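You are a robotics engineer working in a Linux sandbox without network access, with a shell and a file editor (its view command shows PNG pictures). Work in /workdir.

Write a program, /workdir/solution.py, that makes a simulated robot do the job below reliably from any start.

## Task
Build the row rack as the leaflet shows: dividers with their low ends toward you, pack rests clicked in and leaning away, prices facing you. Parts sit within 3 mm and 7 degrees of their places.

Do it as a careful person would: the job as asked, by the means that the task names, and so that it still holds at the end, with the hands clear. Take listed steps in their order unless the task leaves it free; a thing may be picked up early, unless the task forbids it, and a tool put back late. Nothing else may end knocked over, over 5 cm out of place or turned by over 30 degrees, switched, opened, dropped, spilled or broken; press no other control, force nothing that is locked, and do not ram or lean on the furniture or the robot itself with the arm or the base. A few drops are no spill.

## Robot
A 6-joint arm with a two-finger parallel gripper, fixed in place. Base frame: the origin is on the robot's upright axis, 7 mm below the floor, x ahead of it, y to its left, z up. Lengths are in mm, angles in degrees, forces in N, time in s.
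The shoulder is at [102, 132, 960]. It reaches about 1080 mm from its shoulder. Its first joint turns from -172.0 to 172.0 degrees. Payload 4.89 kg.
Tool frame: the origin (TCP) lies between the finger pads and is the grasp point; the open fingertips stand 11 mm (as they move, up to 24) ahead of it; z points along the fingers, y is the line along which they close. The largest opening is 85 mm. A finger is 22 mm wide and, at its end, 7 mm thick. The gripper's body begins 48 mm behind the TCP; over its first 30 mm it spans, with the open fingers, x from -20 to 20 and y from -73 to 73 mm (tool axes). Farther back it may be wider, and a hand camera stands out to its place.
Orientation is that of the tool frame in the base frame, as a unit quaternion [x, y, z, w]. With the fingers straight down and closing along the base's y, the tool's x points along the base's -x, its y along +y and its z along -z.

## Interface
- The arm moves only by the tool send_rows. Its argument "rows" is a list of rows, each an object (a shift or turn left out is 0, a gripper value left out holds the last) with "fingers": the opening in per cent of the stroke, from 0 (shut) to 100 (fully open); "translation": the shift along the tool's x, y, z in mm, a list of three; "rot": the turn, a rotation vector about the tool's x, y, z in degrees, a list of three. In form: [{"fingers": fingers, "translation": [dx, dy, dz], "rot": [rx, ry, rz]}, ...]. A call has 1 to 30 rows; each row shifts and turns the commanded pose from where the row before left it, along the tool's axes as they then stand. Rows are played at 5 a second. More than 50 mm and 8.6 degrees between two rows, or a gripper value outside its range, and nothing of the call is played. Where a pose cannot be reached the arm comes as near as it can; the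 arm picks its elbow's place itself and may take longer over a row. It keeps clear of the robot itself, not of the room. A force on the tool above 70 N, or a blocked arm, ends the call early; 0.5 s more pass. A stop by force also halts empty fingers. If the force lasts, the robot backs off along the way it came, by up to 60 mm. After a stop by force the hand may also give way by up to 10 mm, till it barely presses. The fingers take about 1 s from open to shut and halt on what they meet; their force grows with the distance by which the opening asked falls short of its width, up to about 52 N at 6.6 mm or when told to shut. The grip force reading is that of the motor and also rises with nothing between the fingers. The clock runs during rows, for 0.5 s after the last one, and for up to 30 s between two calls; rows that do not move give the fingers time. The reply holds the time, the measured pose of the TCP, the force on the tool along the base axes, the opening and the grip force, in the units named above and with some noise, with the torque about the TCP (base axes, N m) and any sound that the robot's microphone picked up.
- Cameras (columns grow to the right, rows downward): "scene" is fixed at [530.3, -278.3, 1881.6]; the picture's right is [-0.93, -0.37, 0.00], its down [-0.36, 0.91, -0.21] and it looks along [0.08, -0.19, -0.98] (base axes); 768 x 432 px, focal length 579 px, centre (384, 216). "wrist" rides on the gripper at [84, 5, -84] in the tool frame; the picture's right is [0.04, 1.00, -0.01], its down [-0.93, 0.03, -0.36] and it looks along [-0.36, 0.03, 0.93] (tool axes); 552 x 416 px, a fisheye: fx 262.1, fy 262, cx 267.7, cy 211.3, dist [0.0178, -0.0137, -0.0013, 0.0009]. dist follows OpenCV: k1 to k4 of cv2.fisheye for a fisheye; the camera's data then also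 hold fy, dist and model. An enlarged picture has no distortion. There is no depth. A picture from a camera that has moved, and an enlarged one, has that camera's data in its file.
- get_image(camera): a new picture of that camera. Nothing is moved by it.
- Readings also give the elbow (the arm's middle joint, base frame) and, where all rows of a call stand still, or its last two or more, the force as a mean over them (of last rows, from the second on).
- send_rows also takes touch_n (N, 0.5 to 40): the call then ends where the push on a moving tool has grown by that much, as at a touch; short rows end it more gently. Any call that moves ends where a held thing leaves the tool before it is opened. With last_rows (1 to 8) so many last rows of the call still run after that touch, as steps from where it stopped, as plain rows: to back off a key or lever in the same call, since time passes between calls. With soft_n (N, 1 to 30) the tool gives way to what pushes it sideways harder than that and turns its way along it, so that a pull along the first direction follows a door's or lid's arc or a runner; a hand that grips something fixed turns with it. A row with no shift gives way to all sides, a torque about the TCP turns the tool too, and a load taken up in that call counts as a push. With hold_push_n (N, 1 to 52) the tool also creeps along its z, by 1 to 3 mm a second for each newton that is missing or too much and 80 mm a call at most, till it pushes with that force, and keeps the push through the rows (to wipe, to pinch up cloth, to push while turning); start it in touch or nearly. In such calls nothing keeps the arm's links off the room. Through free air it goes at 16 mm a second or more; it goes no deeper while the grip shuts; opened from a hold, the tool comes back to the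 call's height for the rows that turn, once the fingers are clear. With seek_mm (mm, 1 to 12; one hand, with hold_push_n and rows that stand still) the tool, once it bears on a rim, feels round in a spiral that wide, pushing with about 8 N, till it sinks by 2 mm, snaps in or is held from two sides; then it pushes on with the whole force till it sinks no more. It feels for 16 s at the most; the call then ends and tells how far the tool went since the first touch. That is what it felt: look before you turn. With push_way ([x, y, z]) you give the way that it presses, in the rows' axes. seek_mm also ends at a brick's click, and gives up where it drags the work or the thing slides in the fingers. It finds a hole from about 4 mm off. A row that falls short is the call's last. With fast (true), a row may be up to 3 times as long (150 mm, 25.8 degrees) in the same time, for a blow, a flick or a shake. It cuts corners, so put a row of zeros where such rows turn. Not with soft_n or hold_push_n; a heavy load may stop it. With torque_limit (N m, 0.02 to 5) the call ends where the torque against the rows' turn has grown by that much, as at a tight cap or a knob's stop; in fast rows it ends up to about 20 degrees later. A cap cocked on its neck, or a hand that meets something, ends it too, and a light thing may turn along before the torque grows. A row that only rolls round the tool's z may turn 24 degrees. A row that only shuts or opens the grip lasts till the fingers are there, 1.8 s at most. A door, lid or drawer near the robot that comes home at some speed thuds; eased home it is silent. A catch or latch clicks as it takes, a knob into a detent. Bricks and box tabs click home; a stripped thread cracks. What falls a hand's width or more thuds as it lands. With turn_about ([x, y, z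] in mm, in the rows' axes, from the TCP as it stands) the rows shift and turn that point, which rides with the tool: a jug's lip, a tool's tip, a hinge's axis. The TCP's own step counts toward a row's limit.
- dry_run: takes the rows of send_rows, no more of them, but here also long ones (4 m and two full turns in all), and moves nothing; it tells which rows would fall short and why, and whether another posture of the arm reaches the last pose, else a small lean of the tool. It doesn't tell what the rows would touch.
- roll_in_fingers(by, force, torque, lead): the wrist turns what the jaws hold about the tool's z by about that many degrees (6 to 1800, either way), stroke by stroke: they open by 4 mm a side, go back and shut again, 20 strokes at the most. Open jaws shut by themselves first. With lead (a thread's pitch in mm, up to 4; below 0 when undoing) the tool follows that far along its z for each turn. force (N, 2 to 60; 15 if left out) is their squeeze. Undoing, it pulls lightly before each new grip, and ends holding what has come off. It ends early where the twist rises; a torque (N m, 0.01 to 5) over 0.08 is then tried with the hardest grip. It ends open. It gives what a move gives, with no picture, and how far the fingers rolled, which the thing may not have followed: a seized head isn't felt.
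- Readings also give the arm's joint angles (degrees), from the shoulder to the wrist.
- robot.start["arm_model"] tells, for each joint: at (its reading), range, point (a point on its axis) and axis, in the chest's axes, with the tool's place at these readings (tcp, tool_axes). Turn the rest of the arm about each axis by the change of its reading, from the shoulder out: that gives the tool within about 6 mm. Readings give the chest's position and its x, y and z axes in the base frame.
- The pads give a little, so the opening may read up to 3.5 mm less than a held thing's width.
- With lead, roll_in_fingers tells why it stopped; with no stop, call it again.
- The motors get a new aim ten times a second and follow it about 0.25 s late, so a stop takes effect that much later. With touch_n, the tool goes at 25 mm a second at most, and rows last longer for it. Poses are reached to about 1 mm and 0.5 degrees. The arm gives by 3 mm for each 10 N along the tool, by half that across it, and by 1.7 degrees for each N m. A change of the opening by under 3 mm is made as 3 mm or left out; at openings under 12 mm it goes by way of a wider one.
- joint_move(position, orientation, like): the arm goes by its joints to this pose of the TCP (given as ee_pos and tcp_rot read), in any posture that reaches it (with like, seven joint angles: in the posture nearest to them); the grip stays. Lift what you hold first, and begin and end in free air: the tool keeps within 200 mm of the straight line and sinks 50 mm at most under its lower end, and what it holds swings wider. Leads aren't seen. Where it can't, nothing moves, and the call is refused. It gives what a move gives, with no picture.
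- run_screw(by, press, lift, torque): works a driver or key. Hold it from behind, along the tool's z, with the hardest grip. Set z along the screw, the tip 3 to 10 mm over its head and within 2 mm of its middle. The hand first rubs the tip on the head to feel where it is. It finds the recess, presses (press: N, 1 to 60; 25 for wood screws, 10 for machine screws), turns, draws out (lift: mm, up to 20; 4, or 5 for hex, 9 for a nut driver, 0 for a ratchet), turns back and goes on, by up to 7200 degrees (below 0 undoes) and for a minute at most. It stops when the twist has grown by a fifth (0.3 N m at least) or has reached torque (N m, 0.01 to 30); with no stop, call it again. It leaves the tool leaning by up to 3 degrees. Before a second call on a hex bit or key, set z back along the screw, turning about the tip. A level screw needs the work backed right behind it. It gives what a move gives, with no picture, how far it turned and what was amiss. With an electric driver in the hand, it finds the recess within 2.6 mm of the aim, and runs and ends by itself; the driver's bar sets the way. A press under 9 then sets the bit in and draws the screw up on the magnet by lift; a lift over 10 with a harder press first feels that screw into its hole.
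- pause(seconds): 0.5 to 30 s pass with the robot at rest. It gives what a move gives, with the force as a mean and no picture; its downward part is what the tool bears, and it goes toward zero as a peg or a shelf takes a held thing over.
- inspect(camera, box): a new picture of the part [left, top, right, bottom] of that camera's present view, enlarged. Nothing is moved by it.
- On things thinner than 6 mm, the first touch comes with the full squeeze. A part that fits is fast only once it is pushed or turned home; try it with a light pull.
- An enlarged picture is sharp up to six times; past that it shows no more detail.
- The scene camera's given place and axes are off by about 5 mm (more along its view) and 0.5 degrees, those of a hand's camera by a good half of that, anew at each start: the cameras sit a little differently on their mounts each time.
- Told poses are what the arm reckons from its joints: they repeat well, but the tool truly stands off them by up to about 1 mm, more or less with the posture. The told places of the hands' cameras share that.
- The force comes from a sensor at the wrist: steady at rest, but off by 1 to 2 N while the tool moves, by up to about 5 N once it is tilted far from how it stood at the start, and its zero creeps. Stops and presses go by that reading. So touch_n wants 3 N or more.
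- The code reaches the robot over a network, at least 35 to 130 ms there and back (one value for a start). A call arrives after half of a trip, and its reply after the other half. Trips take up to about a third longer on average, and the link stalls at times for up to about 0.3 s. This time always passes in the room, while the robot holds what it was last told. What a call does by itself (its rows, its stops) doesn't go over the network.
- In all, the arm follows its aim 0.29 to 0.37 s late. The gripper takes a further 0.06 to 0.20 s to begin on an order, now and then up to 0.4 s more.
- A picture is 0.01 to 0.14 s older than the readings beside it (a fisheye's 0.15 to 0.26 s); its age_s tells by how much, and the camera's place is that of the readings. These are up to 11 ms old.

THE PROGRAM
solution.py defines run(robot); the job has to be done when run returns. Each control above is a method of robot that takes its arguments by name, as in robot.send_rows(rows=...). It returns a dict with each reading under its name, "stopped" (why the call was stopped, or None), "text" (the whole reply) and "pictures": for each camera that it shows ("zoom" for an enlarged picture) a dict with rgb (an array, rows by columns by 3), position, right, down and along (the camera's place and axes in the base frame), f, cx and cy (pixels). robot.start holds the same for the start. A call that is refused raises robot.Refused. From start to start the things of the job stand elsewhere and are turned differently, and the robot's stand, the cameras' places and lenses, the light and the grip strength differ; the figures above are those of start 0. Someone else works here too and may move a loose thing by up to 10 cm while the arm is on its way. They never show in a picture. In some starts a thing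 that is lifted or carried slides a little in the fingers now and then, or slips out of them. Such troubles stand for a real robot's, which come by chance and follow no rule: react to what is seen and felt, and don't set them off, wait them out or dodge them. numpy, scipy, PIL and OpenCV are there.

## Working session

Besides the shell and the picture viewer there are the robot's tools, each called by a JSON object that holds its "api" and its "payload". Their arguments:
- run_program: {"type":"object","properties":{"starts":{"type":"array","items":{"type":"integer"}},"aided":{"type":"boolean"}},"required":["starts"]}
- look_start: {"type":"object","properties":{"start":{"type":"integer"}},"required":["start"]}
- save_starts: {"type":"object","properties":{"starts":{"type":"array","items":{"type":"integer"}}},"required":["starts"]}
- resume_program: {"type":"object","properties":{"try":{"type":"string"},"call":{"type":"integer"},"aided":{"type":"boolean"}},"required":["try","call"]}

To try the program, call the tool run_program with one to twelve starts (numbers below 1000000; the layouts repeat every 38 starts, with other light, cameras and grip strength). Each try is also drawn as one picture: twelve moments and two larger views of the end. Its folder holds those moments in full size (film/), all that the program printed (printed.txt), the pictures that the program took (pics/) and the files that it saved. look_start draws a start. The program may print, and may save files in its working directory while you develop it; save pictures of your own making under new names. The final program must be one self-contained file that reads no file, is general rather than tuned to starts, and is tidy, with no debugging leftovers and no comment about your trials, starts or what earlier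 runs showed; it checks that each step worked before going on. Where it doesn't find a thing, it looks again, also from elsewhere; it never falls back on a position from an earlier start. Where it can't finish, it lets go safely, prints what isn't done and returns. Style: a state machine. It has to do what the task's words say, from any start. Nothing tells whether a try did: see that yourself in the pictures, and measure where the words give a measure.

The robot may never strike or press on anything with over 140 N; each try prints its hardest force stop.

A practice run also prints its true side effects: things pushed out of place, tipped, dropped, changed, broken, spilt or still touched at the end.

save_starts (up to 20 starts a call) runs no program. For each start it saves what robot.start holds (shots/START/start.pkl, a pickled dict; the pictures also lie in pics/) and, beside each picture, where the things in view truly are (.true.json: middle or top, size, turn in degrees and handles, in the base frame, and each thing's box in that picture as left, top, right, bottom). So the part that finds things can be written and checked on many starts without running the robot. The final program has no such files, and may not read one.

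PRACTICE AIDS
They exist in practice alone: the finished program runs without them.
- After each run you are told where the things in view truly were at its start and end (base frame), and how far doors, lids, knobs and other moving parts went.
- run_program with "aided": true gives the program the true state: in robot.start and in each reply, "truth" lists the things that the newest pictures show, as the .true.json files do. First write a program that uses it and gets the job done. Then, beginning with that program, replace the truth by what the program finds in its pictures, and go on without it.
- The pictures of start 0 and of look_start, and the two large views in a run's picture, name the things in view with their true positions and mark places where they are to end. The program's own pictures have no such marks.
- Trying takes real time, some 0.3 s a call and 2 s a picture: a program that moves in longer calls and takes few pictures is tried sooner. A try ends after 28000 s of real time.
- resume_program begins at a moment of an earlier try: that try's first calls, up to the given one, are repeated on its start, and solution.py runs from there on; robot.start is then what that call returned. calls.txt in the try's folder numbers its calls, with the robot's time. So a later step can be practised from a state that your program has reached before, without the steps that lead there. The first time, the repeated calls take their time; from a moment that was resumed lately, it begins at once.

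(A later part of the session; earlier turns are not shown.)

```bash
cd /workdir && wc -l src/*.py && cat src/10_geom.py src/20_arm.py src/30_vision.py
```

```text
   219 src/10_geom.py
   195 src/20_arm.py
   285 src/30_vision.py
   161 src/40_kit.py
   230 src/50_world.py
   122 src/60_survey.py
   174 src/65_find.py
    50 src/66_clutter.py
    86 src/67_track.py
   135 src/70_plan.py
   150 src/80_handle.py
   117 src/85_room.py
   249 src/90_job.py
  2173 total
import collections
import contextlib
import enum
import functools
import heapq
import itertools

import cv2
import numpy as np
from scipy import ndimage
from scipy.optimize import least_squares
from scipy.spatial import ConvexHull, KDTree
from scipy.spatial.transform import Rotation

X, Y, Z = np.eye(3)


class Trouble(Exception):
    """A step did not work out."""


class Blocked(Trouble):
    """No grip gets a part home from where it is."""


class Stuck(Trouble):
    """There is no clear way for the arm."""


class Dropped(Trouble):
    """The part is no longer between the fingers."""


# --------------------------------------------------------------------------- poses (4 x 4, mm and degrees)

def unit(v):
    v = np.asarray(v, float)
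    return v / np.maximum(np.linalg.norm(v, axis=-1, keepdims=True), 1e-9)


def dot(a, b):
    return (a * b).sum(axis=-1)


def ramp(value, zero, one):
    return np.clip((value - zero) / (one - zero), 0, 1)


def pose(rotation=None, position=(0, 0, 0)):
    T = np.eye(4)
    if rotation is not None:
        T[:3, :3] = rotation
    T[:3, 3] = position
    return T


def frame(x, z, position=(0, 0, 0)):
    return pose(np.column_stack([x, np.cross(z, x), z]), position)


def shift(x=0.0, y=0.0, z=0.0):
    return pose(None, (x, y, z))


def turn(rotvec):
    return pose(cv2.Rodrigues(np.radians(np.asarray(rotvec, float)))[0])


def rotvec_of(T):
    return Rotation.from_matrix(T[:3, :3]).as_rotvec(degrees=True)


def twist(six):
    """The pose made of a shift (first three values) and a rotation vector (next three)."""
    return shift(*six[:3]) @ turn(six[3:6])


def inverse(T):
    return np.linalg.inv(T)


def apply(T, points):
    """Points moved by one pose, or by each of a stack of poses."""
    moved = np.asarray(points, float) @ np.swapaxes(T[..., :3, :3], -1, -2)
    return moved + (T[:, None, :3, 3] if T.ndim == 3 and moved.ndim == 3 else T[..., :3, 3])


def gap(A, B):
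    """Distance and angle between two poses."""
    D = inverse(A) @ B
    return np.linalg.norm(D[:3, 3]), np.degrees(np.arccos(np.clip((np.trace(D) - 2) / 2, -1, 1)))


def blend(A, B, share):
    T = A @ turn(share * rotvec_of(inverse(A) @ B))
    T[:3, 3] = A[:3, 3] + share * (B[:3, 3] - A[:3, 3])
    return T


def heading(v):
    return np.degrees(np.arctan2(v[1], v[0]))


def levelled(T):
    return shift(*T[:3, 3]) @ turn(Z * heading(T[:3, 0]))


def angle_between(a, b):
    return np.degrees(np.arccos(np.clip(dot(unit(a), unit(b)), -1, 1)))


def grid(x, y, z):
    return np.array(list(itertools.product(x, y, z)), float)


def disc(radius, step):
    """Level offsets within a radius."""
    steps = np.arange(-(radius // step), radius // step + 1) * step
    offsets = grid(steps, steps, [0])
    return offsets[np.linalg.norm(offsets, axis=1) <= radius]


# --------------------------------------------------------------------------- shapes

def block(cx, cy, length, width, z):
    return grid((cx - length / 2, cx + length / 2), (cy - width / 2, cy + width / 2), z)


def rim(cx, cy, length, width, z):
    return block(cx, cy, length, width, (z,))[[0, 1, 3, 2]]


def rounded(corners):
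    """Outline of a convex polygon given as (x, y, corner radius)."""
    corners = np.array(corners, float)
    outline = []
    for i, (x, y, radius) in enumerate(corners):
        here = np.array([x, y])
        a, b = unit(corners[i - 1, :2] - here), unit(corners[(i + 1) % len(corners), :2] - here)
        half = np.arccos(a @ b) / 2
        centre = here + unit(a + b) * radius / np.sin(half)
        first, last = (here + d * radius / np.tan(half) - centre for d in (a, b))
        outline += [centre + radius * unit(first + t * (last - first)) for t in np.linspace(0, 1, 5 if radius else 1)]
    return np.array(outline)


class Shape:
    """Convex solids with holes in their tops, and points along the edges that a camera can make out."""

    def __init__(self, solids, rims=(), spacing=3.0, scale=1.0):
        self.scale = scale
        self.solids = [scale * np.asarray(solid, float) for solid in solids]
        self.rims = [scale * loop for loop in rims]
        self.corners = np.vstack(self.solids)
        self.middle = (self.corners.min(axis=0) + self.corners.max(axis=0)) / 2
        self.radius = np.linalg.norm(self.corners - self.middle, axis=1).max()
        self.planes, edges = [], []
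        for solid in self.solids:
            hull = ConvexHull(solid)
            self.planes.append(np.unique(hull.equations.round(5), axis=0))
            for i, j in ((i, j) for i, row in enumerate(hull.neighbors) for j in row if j > i):
                first, second = hull.equations[i, :3], hull.equations[j, :3]
                if first @ second < 0.9999:
                    a, b = np.intersect1d(hull.simplices[i], hull.simplices[j])
                    edges.append((solid[a], solid[b], first, second))
        for loop in self.rims:
            edges += [(a, b, Z, unit(np.cross(b - a, Z))) for a, b in zip(loop, np.roll(loop, -1, axis=0))]
        rows = []
        for a, b, first, second in edges:
            count = int(round(np.linalg.norm(b - a) / spacing))
            rows += [(a + (b - a) * (i + 0.5) / count, unit(b - a), first, second) for i in range(count)]
        self.points, self.tangents, self.side_a, self.side_b = (np.array(column) for column in zip(*rows))
        self.sharp = dot(self.side_a, self.side_b) < 0.85
        self.on_top = np.maximum(self.side_a[:, 2], self.side_b[:, 2]) > 0.999

    def distance(self, points):
        """About how far points (in the shape's frame) lie outside the shape; negative inside."""
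        return np.min([(points @ p[:, :3].T + p[:, 3]).max(axis=-1) for p in self.planes], axis=0)

    def hides(self, eye, points, grow=-0.15):
        """Which points (in the shape's frame) the shape hides from the eye."""
        hidden = False
        for planes in self.planes:
            start = points @ planes[:, :3].T + planes[:, 3] - grow
            slope = (eye - points) @ planes[:, :3].T + 1e-9
            cross = -start / slope
            enter = np.where(slope < 0, cross, 0).max(axis=-1, initial=0)
            leave = np.where(slope > 0, cross, 1).min(axis=-1)
            hidden = hidden | ((enter < leave) & (leave < 1))
        return hidden

    def salience(self, eye):
        """How well each edge point shows from the eye: 1 on an outline, less on a crease, 0 if hidden."""
        sight = unit(eye - self.points)
        a, b = dot(sight, self.side_a), dot(sight, self.side_b)
        shown = (np.maximum(a, b) > 0) & ~self.hides(eye, self.points)
        return shown * np.where(np.minimum(a, b) < 0, 1.0, 0.4 * self.sharp)


class Thing:
    """A shape at a pose."""

    def __init__(self, shape, T):
        self.shape, self.T = shape, T

    @property
    def middle(self):
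        return apply(self.T, self.shape.middle)

    @property
    def corners(self):
        return apply(self.T, self.shape.corners)

    def hides(self, eye, points, grow=0.3):
        eye, points = (apply(inverse(self.T), p) for p in (eye, points))
        near = np.linalg.norm(np.cross(unit(points - eye), self.shape.middle - eye), axis=-1) < self.shape.radius + grow
        if near.any():
            near[near] = self.shape.hides(eye, points[near], grow)
        return near


# --------------------------------------------------------------------------- the arm and the hand

STROKE = 85.0                 # largest opening of the fingers
PAD = 22.0                    # width of a finger
CLEARANCE = 12.0              # how much wider than a part the fingers are opened
ROW_MM, ROW_DEG = 40.0, 7.5   # longest step of one row
LINK_RADIUS = 62.0            # spheres of this size wrap the forearm and the wrist
STAND = (92, 215, -174)       # the front top corner of the robot's stand, from its first joint
GIVE = (0.2, 0.2, 0.45)       # how far the arm gives along the tool's axes, in mm for each newton
STILL = {"translation": [0, 0, 0]}


class Kinematics:
    """Closed-form kinematics of the six-joint arm, elbow up, for stacks of poses; lengths from the arm model."""

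    def __init__(self, start):
        model = start["arm_model"]
        points = np.delete(np.array(model["point"], float), 2, axis=0) + start["chest position"]
        axes = unit(np.delete(np.array(model["axis"], float), 2, axis=0))
        tcp = np.array(model["tcp"]) + start["chest position"]
        self.origin = points[0]
        self.upper, self.fore = (np.linalg.norm(np.cross(points[i + 1] - points[i], axes[1])) for i in (1, 2))
        self.side = (points[4] - self.origin) @ axes[1]
        self.link = abs((tcp - points[4]) @ axes[4])
        self.tool = (tcp - points[4]) @ axes[5]
        self.low, self.high = np.delete(np.array(model["range"], float), 2, axis=0).T + [[2.5], [-2.5]]
        self.low[::2], self.high[::2] = (-102, 14, 18), (102, 157, 162)   # facing ahead, neither stretched nor folded

    @staticmethod
    def _axes(q1, pitch):
        out = np.cos(q1)[:, None] * X + np.sin(q1)[:, None] * Y
        return out, np.cross(Z, out), out * np.cos(pitch)[:, None] - Z * np.sin(pitch)[:, None]

    def _links(self, q):
        q1, q2, q3, q4 = np.radians(q[:, :4]).T
        out, across, link = self._axes(q1, q2 + q3 - q4)
        elbow = self.origin + self.upper * (out * np.sin(q2)[:, None] + Z * np.cos(q2)[:, None])
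        wrist = elbow + self.fore * (out * np.sin(q2 + q3)[:, None] + Z * np.cos(q2 + q3)[:, None])
        return elbow, wrist, across, link

    def forward(self, q):
        _, wrist, across, link = self._links(q)
        q5, q6 = np.radians(q[:, 4:]).T[..., None]
        z = across * np.cos(q5) - np.cross(link, across) * np.sin(q5)
        x = -link * np.cos(q6) - np.cross(z, link) * np.sin(q6)
        tcp = wrist + self.side * across + self.link * link + self.tool * z
        return np.array([frame(*row) for row in zip(x, z, tcp)])

    def solve(self, poses):
        """Joint angles for tool poses, and the degrees left to the nearest limit (negative: out of reach)."""
        x, y, z, tcp = np.moveaxis(poses[:, :3], 2, 0)
        centre = tcp - self.tool * z - self.origin
        radius = np.maximum(np.hypot(centre[:, 0], centre[:, 1]), self.side)
        q1 = np.arctan2(centre[:, 1], centre[:, 0]) - np.arcsin(self.side / radius)
        pitch = np.arctan2(-z[:, 0] * np.cos(q1) - z[:, 1] * np.sin(q1), -z[:, 2])
        out, across, link = self._axes(q1, pitch)
        wrist = centre - self.link * link - self.side * across
        far, up = dot(wrist, out), wrist[:, 2]
        bend = np.clip((far ** 2 + up ** 2 - self.upper ** 2 - self.fore ** 2) / (2 * self.upper * self.fore), -1, 1)
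        q3 = np.arccos(bend)
        q2 = np.arctan2(far, up) - np.arctan2(self.fore * np.sin(q3), self.upper + self.fore * bend)
        q5, q6 = np.arccos(np.clip(dot(z, across), -1, 1)), np.arctan2(dot(y, link), -dot(x, link))
        q = np.degrees(np.column_stack([q1, q2, q3, q2 + q3 - pitch, q5, q6]))
        off_stand = [np.linalg.norm(np.maximum(np.column_stack([p[:, 0], np.abs(p[:, 1]), p[:, 2]]) - STAND, 0), axis=1)
                     for p in (wrist, centre, tcp - self.origin)]
        off_forearm = np.maximum(225 - q[:, 3], 138 - q[:, 4])
        off_wrist = 144 + 20 * np.sin(q6 - np.radians(53)) ** 2 - q[:, 4]
        off_body = np.minimum(np.min(off_stand, axis=0) - 88, far - 160) / 3
        return q, np.min([*(q - self.low).T, *(self.high - q).T, off_forearm, off_wrist, off_body], axis=0)

    def spheres(self, q):
        """Centres of the spheres along the forearm and the wrist."""
        elbow, wrist, across, link = self._links(q)
        centres = [elbow + t * (wrist - elbow) for t in np.linspace(0, 1, 7)]
        centres += [wrist + 0.5 * self.side * across]
        centres += [wrist + self.side * across + t * self.link * link for t in (0, 0.5, 1)]
        return np.stack(centres, axis=1)


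def tip_ahead(opening):
    """How far the fingertips stand ahead of the TCP."""
    return np.sqrt(57.15 ** 2 - (opening / 2 - 5.3) ** 2) - 32.6


class Hand:
    """The gripper's outline in the tool frame, with the fingers anywhere between two openings."""

    def __init__(self, camera, narrow, wide):
        def fingers(profile):
            return [[(s * x, side * (opening / 2 + y), tip_ahead(opening) - back)
                     for opening in (narrow, wide) for x, y, back in profile for s in (-1, 1)] for side in (-1, 1)]

        pads = fingers([(11, 0, 0), (11, 7, 0), (11, 0, 38), (11, 7, 38)])
        backs = fingers([(7.5, 7, 5), (7.5, 13, 11), (7.5, 7, 50), (7.5, 31, 45), (7.5, 33, 52)])
        links = fingers([(19.5, 0, 41), (19.5, 5, 37), (19.5, 13, 38), (13.5, 32, 45), (19.5, 0, 52)])
        links = [np.vstack([link, grid((-19.5, 19.5), (side * 8, side * 68), [-85])])
                 for link, side in zip(links, (-1, 1))]
        ring = np.radians(np.arange(0, 360, 22.5))
        body = [[(r * np.cos(a), r * np.sin(a), z) for a in ring for r, z in ((43, -80), (43, -190), (46, -290))],
                np.vstack([block(0, 0, 60, 50, [-48]), block(0, 0, 86, 70, [-56, -80])]),
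                grid((-55, -30), (-14, 14), (-115, -74)),
                grid((30, camera[0] + 24), (camera[1] - 17, camera[1] + 17), (camera[2] - 30, camera[2] + 9))]
        self.shape = Shape(pads + backs + links + body, spacing=50)
        near, far = Shape(pads + backs, spacing=4), Shape(links + body, spacing=14)
        self.finger_points, self.body_points = (np.vstack([s.points, s.corners]) for s in (near, far))


class Arm:
    """Sends the tool along poses and keeps the newest readings."""

    def __init__(self, robot):
        self.robot = robot
        self.kinematics = Kinematics(robot.start)
        self.heard = ""
        self.read(robot.start)
        self.aim, self.doubt = self.tool, 0.0   # the commanded pose, and how little it is to be trusted
        self.bad_poses = []                     # where the hand has failed to take or to put a part
        self.camera = inverse(self.tool) @ camera_pose(robot.start["pictures"]["wrist"])
        self._hand = functools.lru_cache(None)(functools.partial(Hand, self.camera[:3, 3]))

    def hand(self, narrow, wide=None):
        return self._hand(round(narrow), round(narrow if wide is None else wide))

    def read(self, reply):
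        self.tool = pose(Rotation.from_quat(reply["tcp_rot"]).as_matrix(), reply["ee_pos"])
        self.joints = np.delete(np.array(reply["joint angles"], float), 2)
        self.force = np.array(reply.get("mean force", reply["force"]), float)
        self.opening = reply["opening"]
        self.stopped = reply.get("stopped") or ""
< truncated lines 366-434 >
...dge directions that the coarse search tells apart
BORDER = 120      # cells of padding round an evidence map
GRADES = 500      # whole numbers to a unit of tone, in the blurred copies that are kept of a picture
UNSEEN = 0.3      # evidence granted to an edge that no picture shows


def camera_pose(picture):
    axes = np.column_stack([picture["right"], picture["down"], picture["along"]])
    return pose(Rotation.from_matrix(axes).as_matrix(), picture["position"])


def sample(image, uv):
    """The image's values at a table of sub-pixel places."""
    uv = uv.astype(np.float32)
    return cv2.remap(image, uv[..., 0], uv[..., 1], cv2.INTER_LINEAR, borderMode=cv2.BORDER_REPLICATE)


class View:
    """A picture without distortion, its camera, and what of the robot stands in its way."""

    def __init__(self, picture, mount, tint, arm):
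        self.rgb, self.blurred = np.asarray(picture["rgb"], np.uint8), {}
        self.size = np.array(self.rgb.shape[1::-1])
        self.f, self.centre = picture["f"], np.array([picture["cx"], picture["cy"]]) - 0.5
        self.told, self.mount, self.tint = camera_pose(picture), mount, tint
        self.in_front = [Thing(arm.hand(arm.opening).shape, arm.tool)]
        self.spheres = arm.kinematics.spheres(arm.joints[None])[0]

    @property
    def tone(self):
        return np.sqrt(self.rgb.astype(np.float32) + 4)

    @property
    def camera(self):
        return self.told @ twist(self.mount)

    @property
    def eye(self):
        return self.camera[:3, 3]

    def project(self, points, camera=None):
        seen = apply(inverse(self.camera if camera is None else camera), points)
        return self.f * seen[..., :2] / np.maximum(seen[..., 2:], 1) + self.centre

    def rays(self, uv):
        return np.insert((uv - self.centre) / self.f, 2, 1, axis=-1) @ self.camera[:3, :3].T

    def magnification(self, point):
        """Pixels to a millimetre at a point."""
        return self.f / max(apply(inverse(self.camera), point)[2], 0.5 * np.linalg.norm(point - self.eye))

    def shows(self, points, others=()):
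        """Which points lie in the picture with neither the robot nor other things before them."""
        uv, eye = self.project(points), self.eye
        shown = np.all((uv > 3) & (uv < self.size - 4), axis=-1)
        points = points[shown]
        along = unit(points - eye) @ (self.spheres - eye).T
        beside = dot(self.spheres - eye, self.spheres - eye) - along ** 2
        clear = ~np.any((along > 0) & (beside < LINK_RADIUS ** 2), axis=-1)
        for thing in self.in_front:
            clear &= ~thing.hides(eye, points, grow=1.0)
        for thing in others:
            clear &= ~thing.hides(eye, points)
        shown[shown] = clear
        return shown

    def colours(self, points):
        uv = np.clip(np.round(self.project(points)), 0, self.size - 1).astype(int)
        return self.rgb[uv[..., 1], uv[..., 0]] / self.tint

    def evidence(self, likeness, cell):
        """Coarse maps (0 to 255) of the edges in each direction, and last of a likeness, in cells of some pixels."""
        def shrink(image):
            image = cv2.GaussianBlur(image, (0, 0), max(0.45 * cell, 0.6))
            size = tuple(np.ceil(self.size / cell).astype(int).tolist())
            return cv2.warpAffine(image, np.eye(2, 3) / cell, size, borderMode=cv2.BORDER_REPLICATE)

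        tone = shrink(self.tone)
        gx, gy = (cv2.Sobel(tone, cv2.CV_32F, *order) / 4 for order in ((1, 0), (0, 1)))
        xx, xy, yy = dot(gx, gx), dot(gx, gy), dot(gy, gy)
        strength = np.sqrt(np.hypot(xx - yy, 2 * xy))
        strength = np.maximum(strength - 0.75 * cv2.GaussianBlur(strength, (0, 0), 1.5), 0)
        strength = strength / (strength + 0.45)
        direction = np.arctan2(2 * xy, xx - yy) / 2
        maps = [strength * np.cos(direction - np.pi * b / BINS) ** 8 for b in range(BINS)]
        maps = [np.maximum(m, 0.7 * cv2.dilate(m, None)) for m in maps] + [likeness(shrink(self.rgb) / self.tint)]
        maps = np.pad(maps, ((0, 0), (BORDER, BORDER), (BORDER, BORDER)), constant_values=UNSEEN)
        return (255 * maps).astype(np.uint8)

    def edges_near(self, uv, normals, reach, darkening):
        """Offsets (pixels) and strengths of the best edges along the normals; some have to darken that way."""
        step = max(1, round(reach / 12))
        if step not in self.blurred:
            self.blurred[step] = np.int16(GRADES * cv2.GaussianBlur(self.tone, (0, 0), 0.8 * step))
        tone = self.blurred[step]
        offsets = np.arange(-int(reach / step) - 2, int(reach / step) + 3) * step
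        line = uv[:, None] + normals[:, None] * offsets[:, None]
        profile = sum(sample(tone, line + aside * normals[:, None, ::-1] * (1, -1)) for aside in (-2.5, 0, 2.5))
        slope = (profile[:, 2:] - profile[:, :-2]) / (3 * GRADES)
        strength = np.linalg.norm(slope, axis=2)
        left, mid, right = strength[:, :-2], strength[:, 1:-1], strength[:, 2:]
        peak = (mid >= left) & (mid >= right) & ~(darkening[:, None] & (slope[:, 1:-1].sum(axis=2) > 0))
        best = (peak * np.sqrt(mid) * np.exp(-(offsets[2:-2] / reach) ** 2)).argmax(axis=1)
        left, mid, right, peak = (a[np.arange(len(best)), best] for a in (left, mid, right, peak))
        between = np.clip(0.5 * (left - right) / np.minimum(left - 2 * mid + right, -1e-6), -1, 1)
        return offsets[2:-2][best] + step * between, mid * peak


class Eyes:
    """Takes enlarged pictures of places, and keeps how each camera is found to sit and to tint what it sees."""

    def __init__(self, robot, arm):
        self.robot, self.arm = robot, arm
        self.lenses = robot.start["pictures"]
        self.mounts = {"wrist": np.zeros(6), "scene": np.zeros(6)}
        self.tints = {"wrist": np.ones(3), "scene": np.ones(3)}

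    @property
    def scene_camera(self):
        return camera_pose(self.lenses["scene"]) @ twist(self.mounts["scene"])

    def pixels(self, camera, points):
        """Where points fall in a camera's whole picture, and that picture's size."""
        lens = self.lenses[camera]
        seen = apply(inverse(self.scene_camera if camera == "scene" else self.arm.tool @ self.arm.camera), points)
        angle = np.minimum(np.arctan2(np.linalg.norm(seen[..., :2], axis=-1), seen[..., 2]), 0.9)
        radius = np.tan(angle) if camera == "scene" else angle
        uv = lens["f"] * unit(seen[..., :2]) * radius[..., None] + (lens["cx"], lens["cy"])
        return uv, np.array(np.shape(lens["rgb"])[1::-1])

    def view(self, camera, picture):
        return View(picture, self.mounts[camera], self.tints[camera], self.arm)

    def whole_scene(self):
        return self.view("scene", self.robot.get_image(camera="scene")["pictures"]["scene"])

    def zoom(self, camera, points, margin=10.0):
        """An enlarged picture that holds the points with some millimetres around them."""
        around = np.reshape(points, (-1, 1, 3)) + margin * np.vstack([np.eye(3), -np.eye(3)])
        uv, size = self.pixels(camera, around.reshape(-1, 3))
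        low, high = np.clip(uv.min(axis=0), 0, size), np.clip(uv.max(axis=0), 0, size)
        widest = size if camera == "scene" else np.full(2, 0.9 * size.min())
        half = widest / 2 * np.clip(((high - low) / widest).max(), 0.17, 1)
        centre = np.clip((low + high) / 2, half, size - half)
        box = np.round([*(centre - half), *(centre + half)]).astype(int).tolist()
        return self.view(camera, self.robot.inspect(camera=camera, box=box)["pictures"]["zoom"])


# --------------------------------------------------------------------------- matching shapes to pictures

def outline_in(view, shape, T, others, camera=None):
    """The edge points of a shape that a view shows: their numbers, weights, pixels and outward normals."""
    weights = shape.salience(apply(inverse(T), view.eye))
    points = apply(T, shape.points)
    chosen = np.flatnonzero(weights)
    chosen = chosen[view.shows(points[chosen], others)]
    uv, along, out = (view.project(points[chosen] + d[chosen] @ T[:3, :3].T, camera)
                      for d in (0 * points, shape.tangents, (shape.side_a + shape.side_b) * (1, 1, 0)))
    normals = unit(along - uv)[:, ::-1] * (1, -1)
    return chosen, weights[chosen], uv, normals * np.where(dot(normals, out - uv) < 0, -1, 1)[:, None]


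def fit(views, shape, model, sigma, reaches, others=(), white=False):
    """Fits unknowns x with the spreads sigma to the edges seen; model(x) gives the shape's and the cameras' poses.

    Edges are looked for within each of the reaches (mm) in turn. A white shape's top outshines what borders it.
    """
    sigma = np.asarray(sigma, float)
    x = np.zeros(len(sigma))
    for reach in reaches:
        T, cameras = model(x)
        matches = []
        for i, view in enumerate(views):
            chosen, weights, uv, normals = outline_in(view, shape, T, others, cameras[i])
            if len(chosen):
                zoom = view.magnification(apply(T, shape.points[chosen].mean(axis=0)))
                offsets, strength = view.edges_near(uv, normals, max(2.5, reach * zoom), shape.on_top[chosen] & white)
                weights = np.where(shape.on_top[chosen], 1.0, 0.2) if white else weights
                matches.append((i, shape.points[chosen], uv + normals * offsets[:, None], normals / max(zoom, 2.0),
                                weights * ramp(strength, 0.1, 0.5)))
        if not matches:
            break

        def misses(values):
            placed, seen_from = model(values)
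            return np.concatenate([dot(views[j].project(apply(placed, points), seen_from[j]) - found, across)
                                   for j, points, found, across, _ in matches])

        trust = np.concatenate([match[-1] for match in matches])
        miss = misses(x)
        slopes = np.column_stack([(misses(x + 1e-3 * axis) - miss) / 1e-3 for axis in np.eye(len(x))])
        for _ in range(4):
            weighted = slopes.T * (2 * trust / (1 + (miss / (0.7 * reach)) ** 2) ** 2)
            step = np.linalg.solve(weighted @ slopes + np.diag(sigma ** -2), weighted @ miss + x / sigma ** 2)
            x, miss = x - step, miss - slopes @ step
    return x


def refine(views, shape, T, sigma, reaches, others=(), white=False):
    """The pose near T that fits the pictures; sigma is the freedom along and about the shape's own axes."""
    cameras = [view.camera for view in views]

    def model(x):
        return T @ shift(*shape.middle) @ twist(x) @ shift(*-shape.middle), cameras

    return model(fit(views, shape, model, sigma, reaches, others, white))[0]


def support(views, shape, T, others=(), white=False, slack=0.7):
    """The share of a shape's visible edges that the pictures bear out to within some slack (mm)."""
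    found, expected = 0.0, 5.0
    for view in views:
        chosen, weights, uv, normals = outline_in(view, shape, T, others)
        if len(chosen):
            pixels = max(1.0, slack * view.magnification(apply(T, shape.points[chosen].mean(axis=0))))
            offsets, strength = view.edges_near(uv, normals, 3 * pixels, shape.on_top[chosen] & white)
            found += weights @ (ramp(np.abs(offsets), 1.6 * pixels, 0.8 * pixels) * ramp(strength, 0.15, 0.45))
            expected += weights.sum()
    return found / expected


def clearest(views, point, count):
    """The views that show a point's surroundings largest."""
    around = point + grid((-20, 20), (-20, 20), [0])
    worth = [view.shows(around).mean() * view.magnification(point) for view in views]
    return [views[i] for i in np.argsort(worth)[::-1][:count] if worth[i] > 0]


def resemblance(views, likeness, points, others=()):
    """The mean likeness with which the pictures show each of some points."""
    total, count = np.zeros(len(points)), np.full(len(points), 0.3)
    for view in views:
        shown = view.shows(points, others)
        total += shown * likeness(view.colours(points))
        count += shown
    return total / count


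def search(views, shape, likeness, poses, offsets, cell, others=(), keep=6, count=72):
    """Tries each pose at each offset against coarse edge and colour maps; gives the best that differ."""
    poses = np.asarray(poses)
    middles = apply(poses, shape.middle)
    middle = middles.mean(axis=0)
    inner = shape.points[np.linspace(0, len(shape.points) - 1, count // 3).astype(int)]
    inner = apply(poses, 0.6 * inner + 0.4 * shape.points.mean(axis=0))
    batches = np.array_split(np.arange(len(poses)), len(poses) // 64 + 1)
    counted = np.full((len(poses), len(offsets)), count / 3, np.float32)
    total = 255 * UNSEEN * counted
    for view in views:
        uv = view.project(middle + offsets)
        inside = np.flatnonzero(np.all((uv > 0) & (uv < view.size), axis=1))
        if not len(inside):
            continue
        focus = middle + offsets[inside].mean(axis=0)
        pixels = max(cell * view.magnification(focus), 0.8)
        maps = view.evidence(likeness, pixels)
        stride = np.array([1, maps.shape[2]])
        tiles = np.round((middle + offsets[inside] - focus) / min(0.18 * np.linalg.norm(focus - view.eye), 100 * cell))
        groups = [inside[np.all(tiles == tile, axis=1)] for tile in np.unique(tiles, axis=0)]
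        for members, batch in itertools.product(groups, batches):
            here = offsets[members].mean(axis=0)
            salience = shape.salience(apply(inverse(poses[batch]), view.eye - here)[:, None]).cumsum(axis=1)
            chosen = np.array([np.searchsorted(row, (np.arange(count) + 0.5) / count * row[-1]) for row in salience])
            probes = np.concatenate([apply(poses[batch], shape.points[chosen]), inner[batch]], axis=1) + here
            at = view.project(probes)
            along = view.project(apply(poses[batch], (shape.points + shape.tangents)[chosen]) + here) - at[:, :count]
            layer = np.full(at.shape[:2], BINS)
            layer[:, :count] = np.round(np.arctan2(along[..., 0], -along[..., 1]) * BINS / np.pi) % BINS
            cells = layer * maps[0].size + np.round(at / pixels + BORDER).astype(int) @ stride
            moves = view.project(middles[batch, None] + offsets[members]) - view.project(middles[batch, None] + here)
            moves = np.round(moves / pixels).astype(int) @ stride
            for i, shown in enumerate(view.shows(probes, others)):
                total[batch[i], members] += maps.take(cells[i, shown, None] + moves[i], mode="clip").sum(0, np.uint16)
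                counted[batch[i], members] += shown.sum()
    scores, best = total / counted / 255, []
    while len(best) < keep and scores.max() > 0:
        i, j = np.unravel_index(scores.argmax(), scores.shape)
        best.append((float(scores[i, j]), shift(*offsets[j]) @ poses[i]))
        turned = np.abs(poses[:, :3, :3] - poses[i, :3, :3]).max(axis=(1, 2))
        scores[np.ix_(turned < 0.3, np.linalg.norm(offsets - offsets[j], axis=1) < 4 * cell)] = 0
    return best
```

```bash
cd /workdir && cat src/40_kit.py src/50_world.py
```

```text
# --------------------------------------------------------------------------- the kit
# Sizes at scale 1. The base's and the board's frames lie at the middle of the base's top as the kit is laid out:
# x to the right, y away from the builder. A part's frame lies at the middle of its foot, with z up when it is fitted.

PITCH = 101.15
PLATE = 3.9
SLOT_DEPTH = 10.0
MAT_TOP, TABLE_TOP, HOLDER_TOP, HOLDER_FLOOR = -17.0, -26.0, -4.8, -14.3
DIVIDER_SLOTS = [((i - 1.5) * PITCH, 3.25) for i in range(4)]
FENCE_SLOTS = [((i - 1) * PITCH, -51.75) for i in range(3)]
SOCKETS = [((i - 1) * PITCH, 18.5) for i in range(3)]
REST_HOLDERS = [(233.7, -152.5), (233.7, 62.0), (-233.7, 62.0)]
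DIVIDER_HOLDERS = [(side * 233.7 + step, -61.9) for side in (-1, 1) for step in (-23.85, 23.85)]
FENCE_HOLDERS = [((i - 1) * 119.2, -143.3) for i in range(3)]
TABLE = (-470.0, -420.0), (700.0, 270.0)
LEAFLET_FOOT, LEAFLET_SLOPE, LEAFLET_SIZE = (0.0, 135.0, -20.0), 60.0, (420.0, 305.0)
DRAWN_FENCES = [[(x + 32.2 * i, 69 - 8 * i, 0) for x in (-173.5, -39.5)] for i in range(3)]   # in its last drawings


def base_shape(scale):
    holes = [(DIVIDER_SLOTS, 4.4, 95.7), (FENCE_SLOTS, 88.6, 4.4), (SOCKETS, 19.4, 13.5)]
    return Shape([block(0, 0, 324.4, 126.2, (MAT_TOP, 0))],
                 [rim(*at, length, width, 0) for places, length, width in holes for at in places], 3.0, scale)


def board_shape(scale):
    solids = [block(0, -33.5, 591, 295.6, (TABLE_TOP, MAT_TOP)), block(*FENCE_HOLDERS[1], 352.4, 21, (MAT_TOP, -2.2))]
    solids += [block(side * 233.7, -61.9, 76.3, 114.1, (MAT_TOP, -1.1)) for side in (-1, 1)]
    solids += [block(*at, 42, 34.2, (MAT_TOP, HOLDER_TOP)) for at in REST_HOLDERS]
    return Shape(solids, [rim(*at, 19.6, 13.8, HOLDER_TOP) for at in REST_HOLDERS], 4.0, scale)


def leaflet_shape(width, scale):
    return Shape([block(0, LEAFLET_SIZE[1] / 2, width, LEAFLET_SIZE[1], (-2, 0))], (), 6.0, scale)


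def plate_shape(corners, scale):
    return Shape([[(x, y, z) for x, z in rounded(corners) for y in (-PLATE / 2, PLATE / 2)]], (), 2.5, scale)


def brightness(rgb):
    return ramp(rgb.min(axis=-1), 60, 170)


def anything(rgb):
    return np.full(rgb.shape[:-1], UNSEEN)


def chroma(rgb):
    """Colour without brightness, as a complex number: the angle is the hue, the size the saturation."""
    return rgb @ np.exp(2j * np.pi * np.arange(3) / 3) / (rgb.max(axis=-1) + 12)


def paperiness(rgb):
    return ramp(rgb.min(axis=-1), 40, 80) * ramp(np.abs(chroma(rgb)), 0.16, 0.08)


def greyness(rgb):
    """Grey, but neither white like the base nor greenish like the board."""
    colour = chroma(rgb)
    green = np.real(colour / np.exp(2.4j))
    return ramp(rgb.max(axis=-1), 215, 170) * ramp(np.abs(colour), 0.3, 0.15) * ramp(green, 0.09, 0.045)


def blackness(rgb):
    return ramp(rgb.max(axis=-1), 150, 50) * greyness(rgb)


def hue_likeness(colour):
    return lambda rgb: ramp(np.abs(np.angle(chroma(rgb) / colour, deg=True)), 48, 18) * ramp(np.abs(chroma(rgb)), 0.15, 0.35)


class Kind:
    """A kind of part: its shape, the ways it lies on a flat top, and the ways to grip it."""

    def __init__(self, name, shape, arm):
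        self.name, self.shape, self.arm = name, shape, arm
        self.probes = np.vstack([shape.corners, shape.points[::6]])
        box = zip(shape.corners.min(axis=0), shape.corners.max(axis=0))
        lattice = grid(*(np.linspace(low, high, int((high - low) / 4.5) + 2) for low, high in box))
        self.bulk = np.vstack([shape.corners, lattice[shape.distance(lattice) < 0.1]])
        self.centre = self.bulk.mean(axis=0)
        self.grips, self.widths, self.costs, self.by_edges = np.zeros((0, 4, 4)), np.zeros(0), np.zeros(0), np.zeros(0, bool)
        self.lying = []
        self.turned_over = turn(Z * 180)   # turned like this, the part looks much the same

    def lies_on(self, *sides):
        """Notes the poses in which the part lies on those faces of its hull that look most nearly to the sides."""
        faces = ConvexHull(self.shape.corners).equations
        for side in sides:
            down = faces[np.argmax(faces[:, :3] @ side), :3]
            T = inverse(frame(unit(np.cross(down, Z if abs(down[2]) < 0.9 else Y)), -down, self.shape.middle))
            self.lying.append(shift(z=-apply(T, self.shape.corners)[:, 2].min()) @ T)

    def lies(self, T):
        """Whether a part at pose T lies rather than stands."""
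        return max((T @ inverse(lying))[2, 2] for lying in self.lying) > 0.8

    def add_grips(self, closing, width, way, anchors, depths, swing, cost=0.0, by_edges=False):
        """Adds grips that come in along a way, or swung off it, and reach some depth past an anchor point."""
        scale = self.shape.scale
        hand, pad = self.arm.hand(scale * width + CLEARANCE), grid(range(-10, 11, 2), [0], range(-30, 0))
        found = []
        for anchor, depth, angle, side in itertools.product(anchors, depths, range(-swing, swing + 1, 8), (-1, 1)):
            z, tilt = apply(turn(closing * angle), unit(way)), np.radians(abs(angle))
            tip = scale * np.array(anchor) + z * (scale * depth - PAD / 2 * np.sin(tilt)) / np.cos(tilt)
            if by_edges:   # only the foremost corners of the pads touch the part
                tip = scale * np.array(anchor) + way * depth + np.cross(closing, z) * np.sign(angle) * PAD / 2
            at_tip = frame(np.cross(side * closing, z), z, tip)
            grip = at_tip @ shift(z=-tip_ahead(scale * width))
            area = 2 * np.sum(self.shape.distance(apply(at_tip, pad)) < 0)
            if (by_edges or area >= 100) and hand.shape.distance(apply(inverse(grip), self.probes)).min() > 2:
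                found.append((grip, scale * width, cost + 40 * ramp(area, 420, 60) ** 2, by_edges))
        old = (self.grips, self.widths, self.costs, self.by_edges)
        self.grips, self.widths, self.costs, self.by_edges = (np.concatenate(pair) for pair in zip(old, zip(*found)))


def rest_kind(scale, arm):
    """A wedge that leans toward +y, on a foot with a tenon under it."""
    wedge = [(x, y, z) for x in (-16.75, 16.75) for y, z in ((-11.8, 17.6), (11.8, 17.6), (14.8, 78.3), (6.9, 78.3))]
    tenon = np.vstack([block(0, 0, 19, 13.3, (1.9, 10)), block(0, 0, 17, 11.3, [0.4])])
    kind = Kind("pack rest", Shape([wedge, block(0, 0, 33.6, 29.8, (10, 17.6)), tenon], (), 2.0, scale), arm)
    front, back = unit((0, -0.94, 0.33)), unit((0, 1, 0.02))
    kind.lies_on(front, back, X, -X)
    kind.turned_over = shift(y=-2.5) @ turn(180 * unit((0, 0.15, 1))) @ shift(y=2.5)
    for way in (front, back):
        kind.add_grips(X, 33.6, way, [(0, 2.5, 38), (0, 4.5, 47)], (6.5, 4), 72)
        kind.add_grips(X, 33.6, way, [(0, 0, 16), (0, 1.5, 28)], (7, 3, 0, -3, -6), 56, 5)
    kind.add_grips(X, 33.6, -Z, [(0, 4, 55)], (13,), 40)
    kind.add_grips(unit((0, 1, -0.16)), 18.5, X, [(0, 3.8, 46)], (10,), 64, 40)
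    kind.add_grips(unit((0, 1, -0.16)), 18.5, -X, [(0, 3.8, 46)], (10,), 64, 40)
    return kind


def divider_kind(scale, arm):
    """A plate whose low end is at -x."""
    outline = [(-47.6, 0, 0), (47.6, 0, 0), (47.6, 71, 7.5), (19, 71, 15), (-47.6, 33.8, 3.5)]
    kind = Kind("divider", plate_shape(outline, scale), arm)
    kind.lies_on(Y, -Y)
    kind.add_grips(Y, PLATE, -Z, [(-8, 0, 42), (8, 0, 50), (28, 0, 56)], (11, 4), 56)
    kind.add_grips(Y, PLATE, X, [(-36, 0, 13)], (10, 4), 56, 15)
    kind.add_grips(Y, PLATE, -X, [(36, 0, 13), (36, 0, 54)], (10, 4), 56, 15)
    for way in (Y, -Y):
        kind.add_grips(Z, 71, way, [(31, 0, 35.5)], (1.2,), 48, 40, True)
    return kind


def fence_kind(scale, arm):
    """A plate whose price is on the face at -y."""
    kind = Kind("fence", plate_shape([(-43.6, 0, 0), (43.6, 0, 0), (43.6, 44, 5), (-43.6, 44, 5)], scale), arm)
    kind.lies_on(Y, -Y)
    kind.turned_over = np.eye(4)   # its outline doesn't tell its faces apart
    kind.add_grips(Y, PLATE, -Z, [(0, 0, 33)], (10, 4), 48)
    kind.add_grips(Y, PLATE, -Z, [(-26, 0, 33), (26, 0, 33)], (10, 4), 56, 8)
    for side in (-1, 1):
        kind.add_grips(Y, PLATE, -side * X, [(32 * side, 0, 12), (32 * side, 0, 31)], (10, 4), 56, 15)
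    for way in (Y, -Y):
        kind.add_grips(Z, 44, way, [(-27, 0, 22), (27, 0, 22)], (1.2,), 48, 40, True)
    return kind


# --------------------------------------------------------------------------- what stands where

MARGINS = (0.0, 1.5, 3.0, 6.0, 9.0, 15.0)   # sideways clearances that are told apart
BODY_LEVEL = 3                              # the hand's body always keeps at least this one of them
LEDGE = 3.5                                 # a lying part doesn't slide up a step this high
TALLEST = 125.0                             # what has not been looked at is taken to be this high
BACK_WALL = 320.0                           # nothing goes farther back than the leaflet's top
HEADROOM, HEADROOM_FROM = 570.0, -60.0      # the arm stays this low over the back of the table


class Terrain:
    """The heights of all that stands on the table, mapped in the board's frame."""
    CELL, LOW, HIGH = 1.5, np.array([-720.0, -600.0]), np.array([840.0, 420.0])

    def __init__(self, board, table, things, clutter=()):
        self.into = inverse(board)
        heights = np.full(self.cells(self.HIGH) + 1, table, np.float32)
        clutter = apply(self.into, np.reshape(clutter, (-1, 3)))
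        np.maximum.at(heights, tuple(self.cells(clutter).T), clutter[:, 2])
        heights = cv2.morphologyEx(cv2.dilate(heights, None), cv2.MORPH_CLOSE, np.ones((25, 25)))
        heights[:, self.cells(np.array([0, BACK_WALL]))[1]:] = 2000
        for thing in things:
            for solid in thing.shape.solids:
                self.add(heights, apply(self.into @ thing.T, solid))
        self.levels = [cv2.dilate(heights, cv2.getStructuringElement(cv2.MORPH_ELLIPSE, (size, size)))
                       for size in (2 * int(margin / self.CELL) + 1 for margin in MARGINS)]
        reach = np.hypot(*np.mgrid[-5:6, -5:6]) * 8 * self.CELL
        self.for_links = ndimage.grey_dilation(self.levels[-1][::8, ::8], footprint=reach < LINK_RADIUS,
                                               structure=np.sqrt(np.maximum(LINK_RADIUS ** 2 - reach ** 2, 0)))

    def cells(self, points):
        return ((np.clip(points[..., :2], self.LOW, self.HIGH) - self.LOW) / self.CELL + 0.5).astype(int)

    def add(self, heights, corners):
        cells = self.cells(corners)
        low, high = cells.min(axis=0), cells.max(axis=0) + 1
        covered = np.zeros(high - low, np.uint8)
        cv2.fillConvexPoly(covered, cv2.convexHull((cells - low)[:, ::-1].astype(np.int32)), 1)
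        inside = np.argwhere(covered) + low
        planes = ConvexHull(corners).equations
        planes = planes[planes[:, 2] > 0.15]
        top = (-((inside * self.CELL + self.LOW) @ planes[:, :2].T + planes[:, 3]) / planes[:, 2]).min(axis=1)
        heights[tuple(inside.T)] = np.maximum(heights[tuple(inside.T)], top)

    def above(self, points, level=0):
        """How high points are over the heights within one of the margins."""
        points = apply(self.into, points)
        cells = self.cells(points)
        return points[..., 2] - self.levels[level][cells[..., 0], cells[..., 1]]

    def settled(self, kind, T):
        """The pose into which a lying part sinks and tips when it is pressed down at its centre."""
        centre, points = apply(T, kind.centre), apply(T, kind.bulk)
        above = self.above(points)
        ground = np.column_stack([(points - centre)[:, :2], -above])[above > -LEDGE]
        planes = ConvexHull(np.vstack([ground, block(0, 0, 9, 9, (-999, -998))])).equations
        *normal, offset = max(planes[planes[:, 2] > 1e-6], key=lambda plane: plane[3] / plane[2])
        return shift(*centre - Z * offset / normal[2]) @ turn(np.degrees(np.cross(Z, normal))) @ shift(*-centre) @ T

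    def clears_links(self, spheres):
        spheres = apply(self.into, spheres)
        cells = self.cells(spheres) // 8
        low_enough = (spheres[..., 2] + LINK_RADIUS < HEADROOM) | (spheres[..., 1] + LINK_RADIUS < HEADROOM_FROM)
        return np.all(low_enough & (spheres[..., 2] > self.for_links[cells[..., 0], cells[..., 1]] + 5), axis=-1)

    def room(self, poses, hand):
        """The widest margin that the hand keeps at each pose; negative where it would hit something."""
        room, alive = np.full(len(poses), -1.0), np.arange(len(poses))
        for level, margin in enumerate(MARGINS):
            alive = alive[self.above(apply(poses[alive], hand.finger_points), level).min(axis=1) > 0]
            if level == 0 or level > BODY_LEVEL:
                alive = alive[self.above(apply(poses[alive], hand.body_points), max(level, BODY_LEVEL)).min(axis=1) > 2]
            room[alive] = margin
        return room


class Part(Thing):
    """A part of the kit; its pose is None while it is held or lost."""

    def __init__(self, kind, likeness, homes):
        super().__init__(kind.shape, None)
        self.kind, self.likeness, self.homes = kind, likeness, homes
        self.home = None        # the one of its homes that it has been seen to sit in
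        self.last_spot = None   # where it was when it got lost
        self.haunts = []        # poses to look at first if it is lost
        self.clicked = False    # whether a pack rest has been pressed home where it now is
        self.price_seen = 0.0   # how much evidence there is that a fence is this way round and this way up
        self.tries = 0          # takes and mishaps
        self.blocked = 0        # how often no way was found to take it


class World:
    """All that is known of the table."""

    def __init__(self, base, scale):
        self.scale = scale
        self.base = Thing(base_shape(scale), base)
        self.board = Thing(board_shape(scale), levelled(base))
        self.leaflet = Thing(leaflet_shape(850, 1.08), self.on_board(*LEAFLET_FOOT) @ turn(X * LEAFLET_SLOPE))
        self.parts = []
        self.clutter = None   # points on things that don't belong to the kit, once they have been looked for

    def on_board(self, x, y, z):
        return self.board.T @ shift(*self.scale * np.array([x, y, z]))

    def on_base(self, x, y, z):
        return self.base.T @ shift(*self.scale * np.array([x, y, z]))

    def move(self, host, T):
        """Notes a new pose of the board or the base, and of the parts that are fitted."""
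        host.T = T
        for part in self.parts:
            part.T = part.home.T if part.home else part.T

    def ground(self, points):
        """The points on the table, the board or the base under some points."""
        bare = Terrain(self.board.T, TABLE_TOP * self.scale, [self.board, self.base])
        return points - np.outer(bare.above(points, BODY_LEVEL), Z)

    def things(self, but=None):
        return [t for t in (self.board, self.base, self.leaflet, *self.parts) if t is not but and t.T is not None]

    def terrain(self, but=None):
        if self.clutter is None:
            return Terrain(self.board.T, TALLEST, [self.leaflet])
        return Terrain(self.board.T, TABLE_TOP * self.scale, self.things(but), self.clutter)


# --------------------------------------------------------------------------- getting about

LIFTS = (0, 25, 50, 80, 120, 170)   # how far the hand may rise at the beginning and sink at the end of a way
ARCHES = (0, 6, 12)                 # by how many degrees the shoulder may raise the arm in between


class Mover:
    """Takes the hand, and what it holds, clear of everything to a pose or to a place to look from."""

    def __init__(self, arm, eyes):
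        self.arm, self.eyes, self.kinematics = arm, eyes, arm.kinematics
        self.world = None
        self.load = None   # the held part, with its pose in the tool frame

    def swing(self, start, end, arch=0):
        """Poses, a row apart, by which the joints turn evenly from one pose to another."""
        def path(count):
            raised = np.outer(np.sin(np.linspace(0, np.pi, count)), (0, arch, 0, arch, 0, 0))
            return self.kinematics.forward(np.linspace(*self.kinematics.solve(np.array([start, end]))[0], count) - raised)

        poses = path(13)
        longest = np.max([np.divide(gap(a, b), (ROW_MM, ROW_DEG)) for a, b in zip(poses, poses[1:])])
        return list(path(int(12 * longest) + 2))

    def airy(self, poses, hand, terrain, height=15.0, least_spare=1.0):
        """At which poses the arm, the hand and its load are well clear of everything."""
        points = [hand.finger_points, hand.body_points]
        if self.load:
            points.append(apply(self.load.T, self.load.shape.points))
        q, spare = self.kinematics.solve(poses)
        clear = terrain.above(apply(poses, np.vstack(points)), len(MARGINS) - 1).min(axis=1) > height
        return clear & (spare > least_spare) & terrain.clears_links(self.kinematics.spheres(q))

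    def routes(self, start, goal, hand, terrain):
        """Clear ways up, across and down from one pose to another: those with ample room first, and of them the lowest."""
        spare = min(self.kinematics.solve(start[None])[1][0], 0) - 1.5
        lifts = sorted(itertools.product(LIFTS, LIFTS), key=sum)
        for height, arch, (first, last) in itertools.product((20 if self.load else 45, 10), ARCHES, lifts):
            needs = hand, terrain, height, spare
            up, over = shift(z=first) @ start, shift(z=last) @ goal
            if self.airy(np.array([up, over]), *needs).all():
                path = self.swing(up, over, arch)
                between = [blend(a, b, 0.5) for a, b in zip(path, path[1:])]
                if self.airy(np.array([*path, *between]), *needs).all():
                    rise = self.arm.steps(start, up, 25) + [up] if first else []
                    sink = [over] + self.arm.steps(over, goal, 25) if last else []
                    yield [*rise, *path[1:], *sink]

    def travel(self, goals, opening=None):
        """Goes to the first of the goals to which there is a way."""
        hand = self.arm.hand(*sorted((self.arm.opening, opening or self.arm.opening)))
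        terrain = self.world and self.world.terrain()
        for goal in goals:
            paths = self.routes(self.arm.aim, goal, hand, terrain) if terrain else [self.swing(self.arm.aim, goal)[1:]]
            path = next(filter(self.arm.can_follow, itertools.islice(paths, 12)), None)
            if path:
                self.arm.follow(path, opening, settle=3)
                self.arm.settle_aim()
                return
        raise Stuck("there is no clear way for the arm")

    def park(self):
        """Draws the arm back to where it leaves the scene camera the freest view of the table."""
        camera, origin = self.eyes.scene_camera, self.kinematics.origin
        if self.world:
            height, watched = self.world.board.T[2, 3] + 190, apply(self.world.board.T, disc(1, 0.25) * (450, 300, 0))
        else:
            height = self.arm.aim[2, 3]
            watched = camera[:3, 3] + camera[:3, 2] * (height - 300 - camera[2, 3]) / camera[2, 2] + disc(300, 75)
        ahead = heading(watched.mean(axis=0) - origin)
        poses = np.array([shift(*origin[:2], height) @ turn(Z * (ahead + aside)) @ frame(-X, -Z, X * radius)
                          for aside in range(-30, 61, 10) for radius in (340, 400)])
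        q, spare = self.kinematics.solve(poses)
        links = self.kinematics.spheres(q)[:, :, None] - camera[:3, 3]
        freedom = np.minimum(angle_between(links, watched - camera[:3, 3]), 10).mean(axis=(1, 2))
        order = np.argsort(1e-4 * np.abs(q - self.arm.joints).max(axis=1) - freedom * (spare > 0))
        self.travel(poses[order])

    def look_at(self, target, distance, earlier=(), like=None, facing=None, but=None):
        """Brings the wrist camera before a point: from a new side, near the tool pose like, or off an edge-on face."""
        board, camera = self.world.board.T, self.arm.camera
        poses = []
        for yaw, lean, aside in itertools.product(range(0, 360, 15), (0, 18, 36), (-0.4, 0, 0.4)):
            T = board @ turn(Z * yaw) @ frame(X, -Z) @ turn(-Y * lean)
            poses.append(shift(*target - apply(T @ camera, distance * unit((aside, -0.25, 1)))) @ T)
        poses = np.array(poses)
        poses = poses[self.airy(poses, self.arm.hand(STROKE), self.world.terrain())]
        q, spare = self.kinematics.solve(poses)
        eyes = (poses @ camera)[:, :3, 3]
        wish = self.kinematics.solve((self.arm.aim if like is None else like)[None])[0]
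        cost = np.abs(q - wish).max(axis=1) + 0.2 * np.abs(q - wish).sum(axis=1) + 60 * ramp(spare, 8, 0)
        for view in earlier:
            cost += 400 * ramp(angle_between(eyes - target, view.eye - target), 40, 0)
        if facing is not None:
            cost += 600 * ramp(np.abs(unit(eyes - target) @ facing), 0.33, 0)
        probes = target + grid((-15, 15), (-15, 15), (0, 10))
        for thing in self.world.things(but):
            if thing in self.world.parts and np.linalg.norm(thing.middle - target) < 150:
                cost += [150 * thing.hides(eye, probes).mean() for eye in eyes]
        self.travel(poses[np.argsort(cost)[:6]], None if self.load else STROKE)
```

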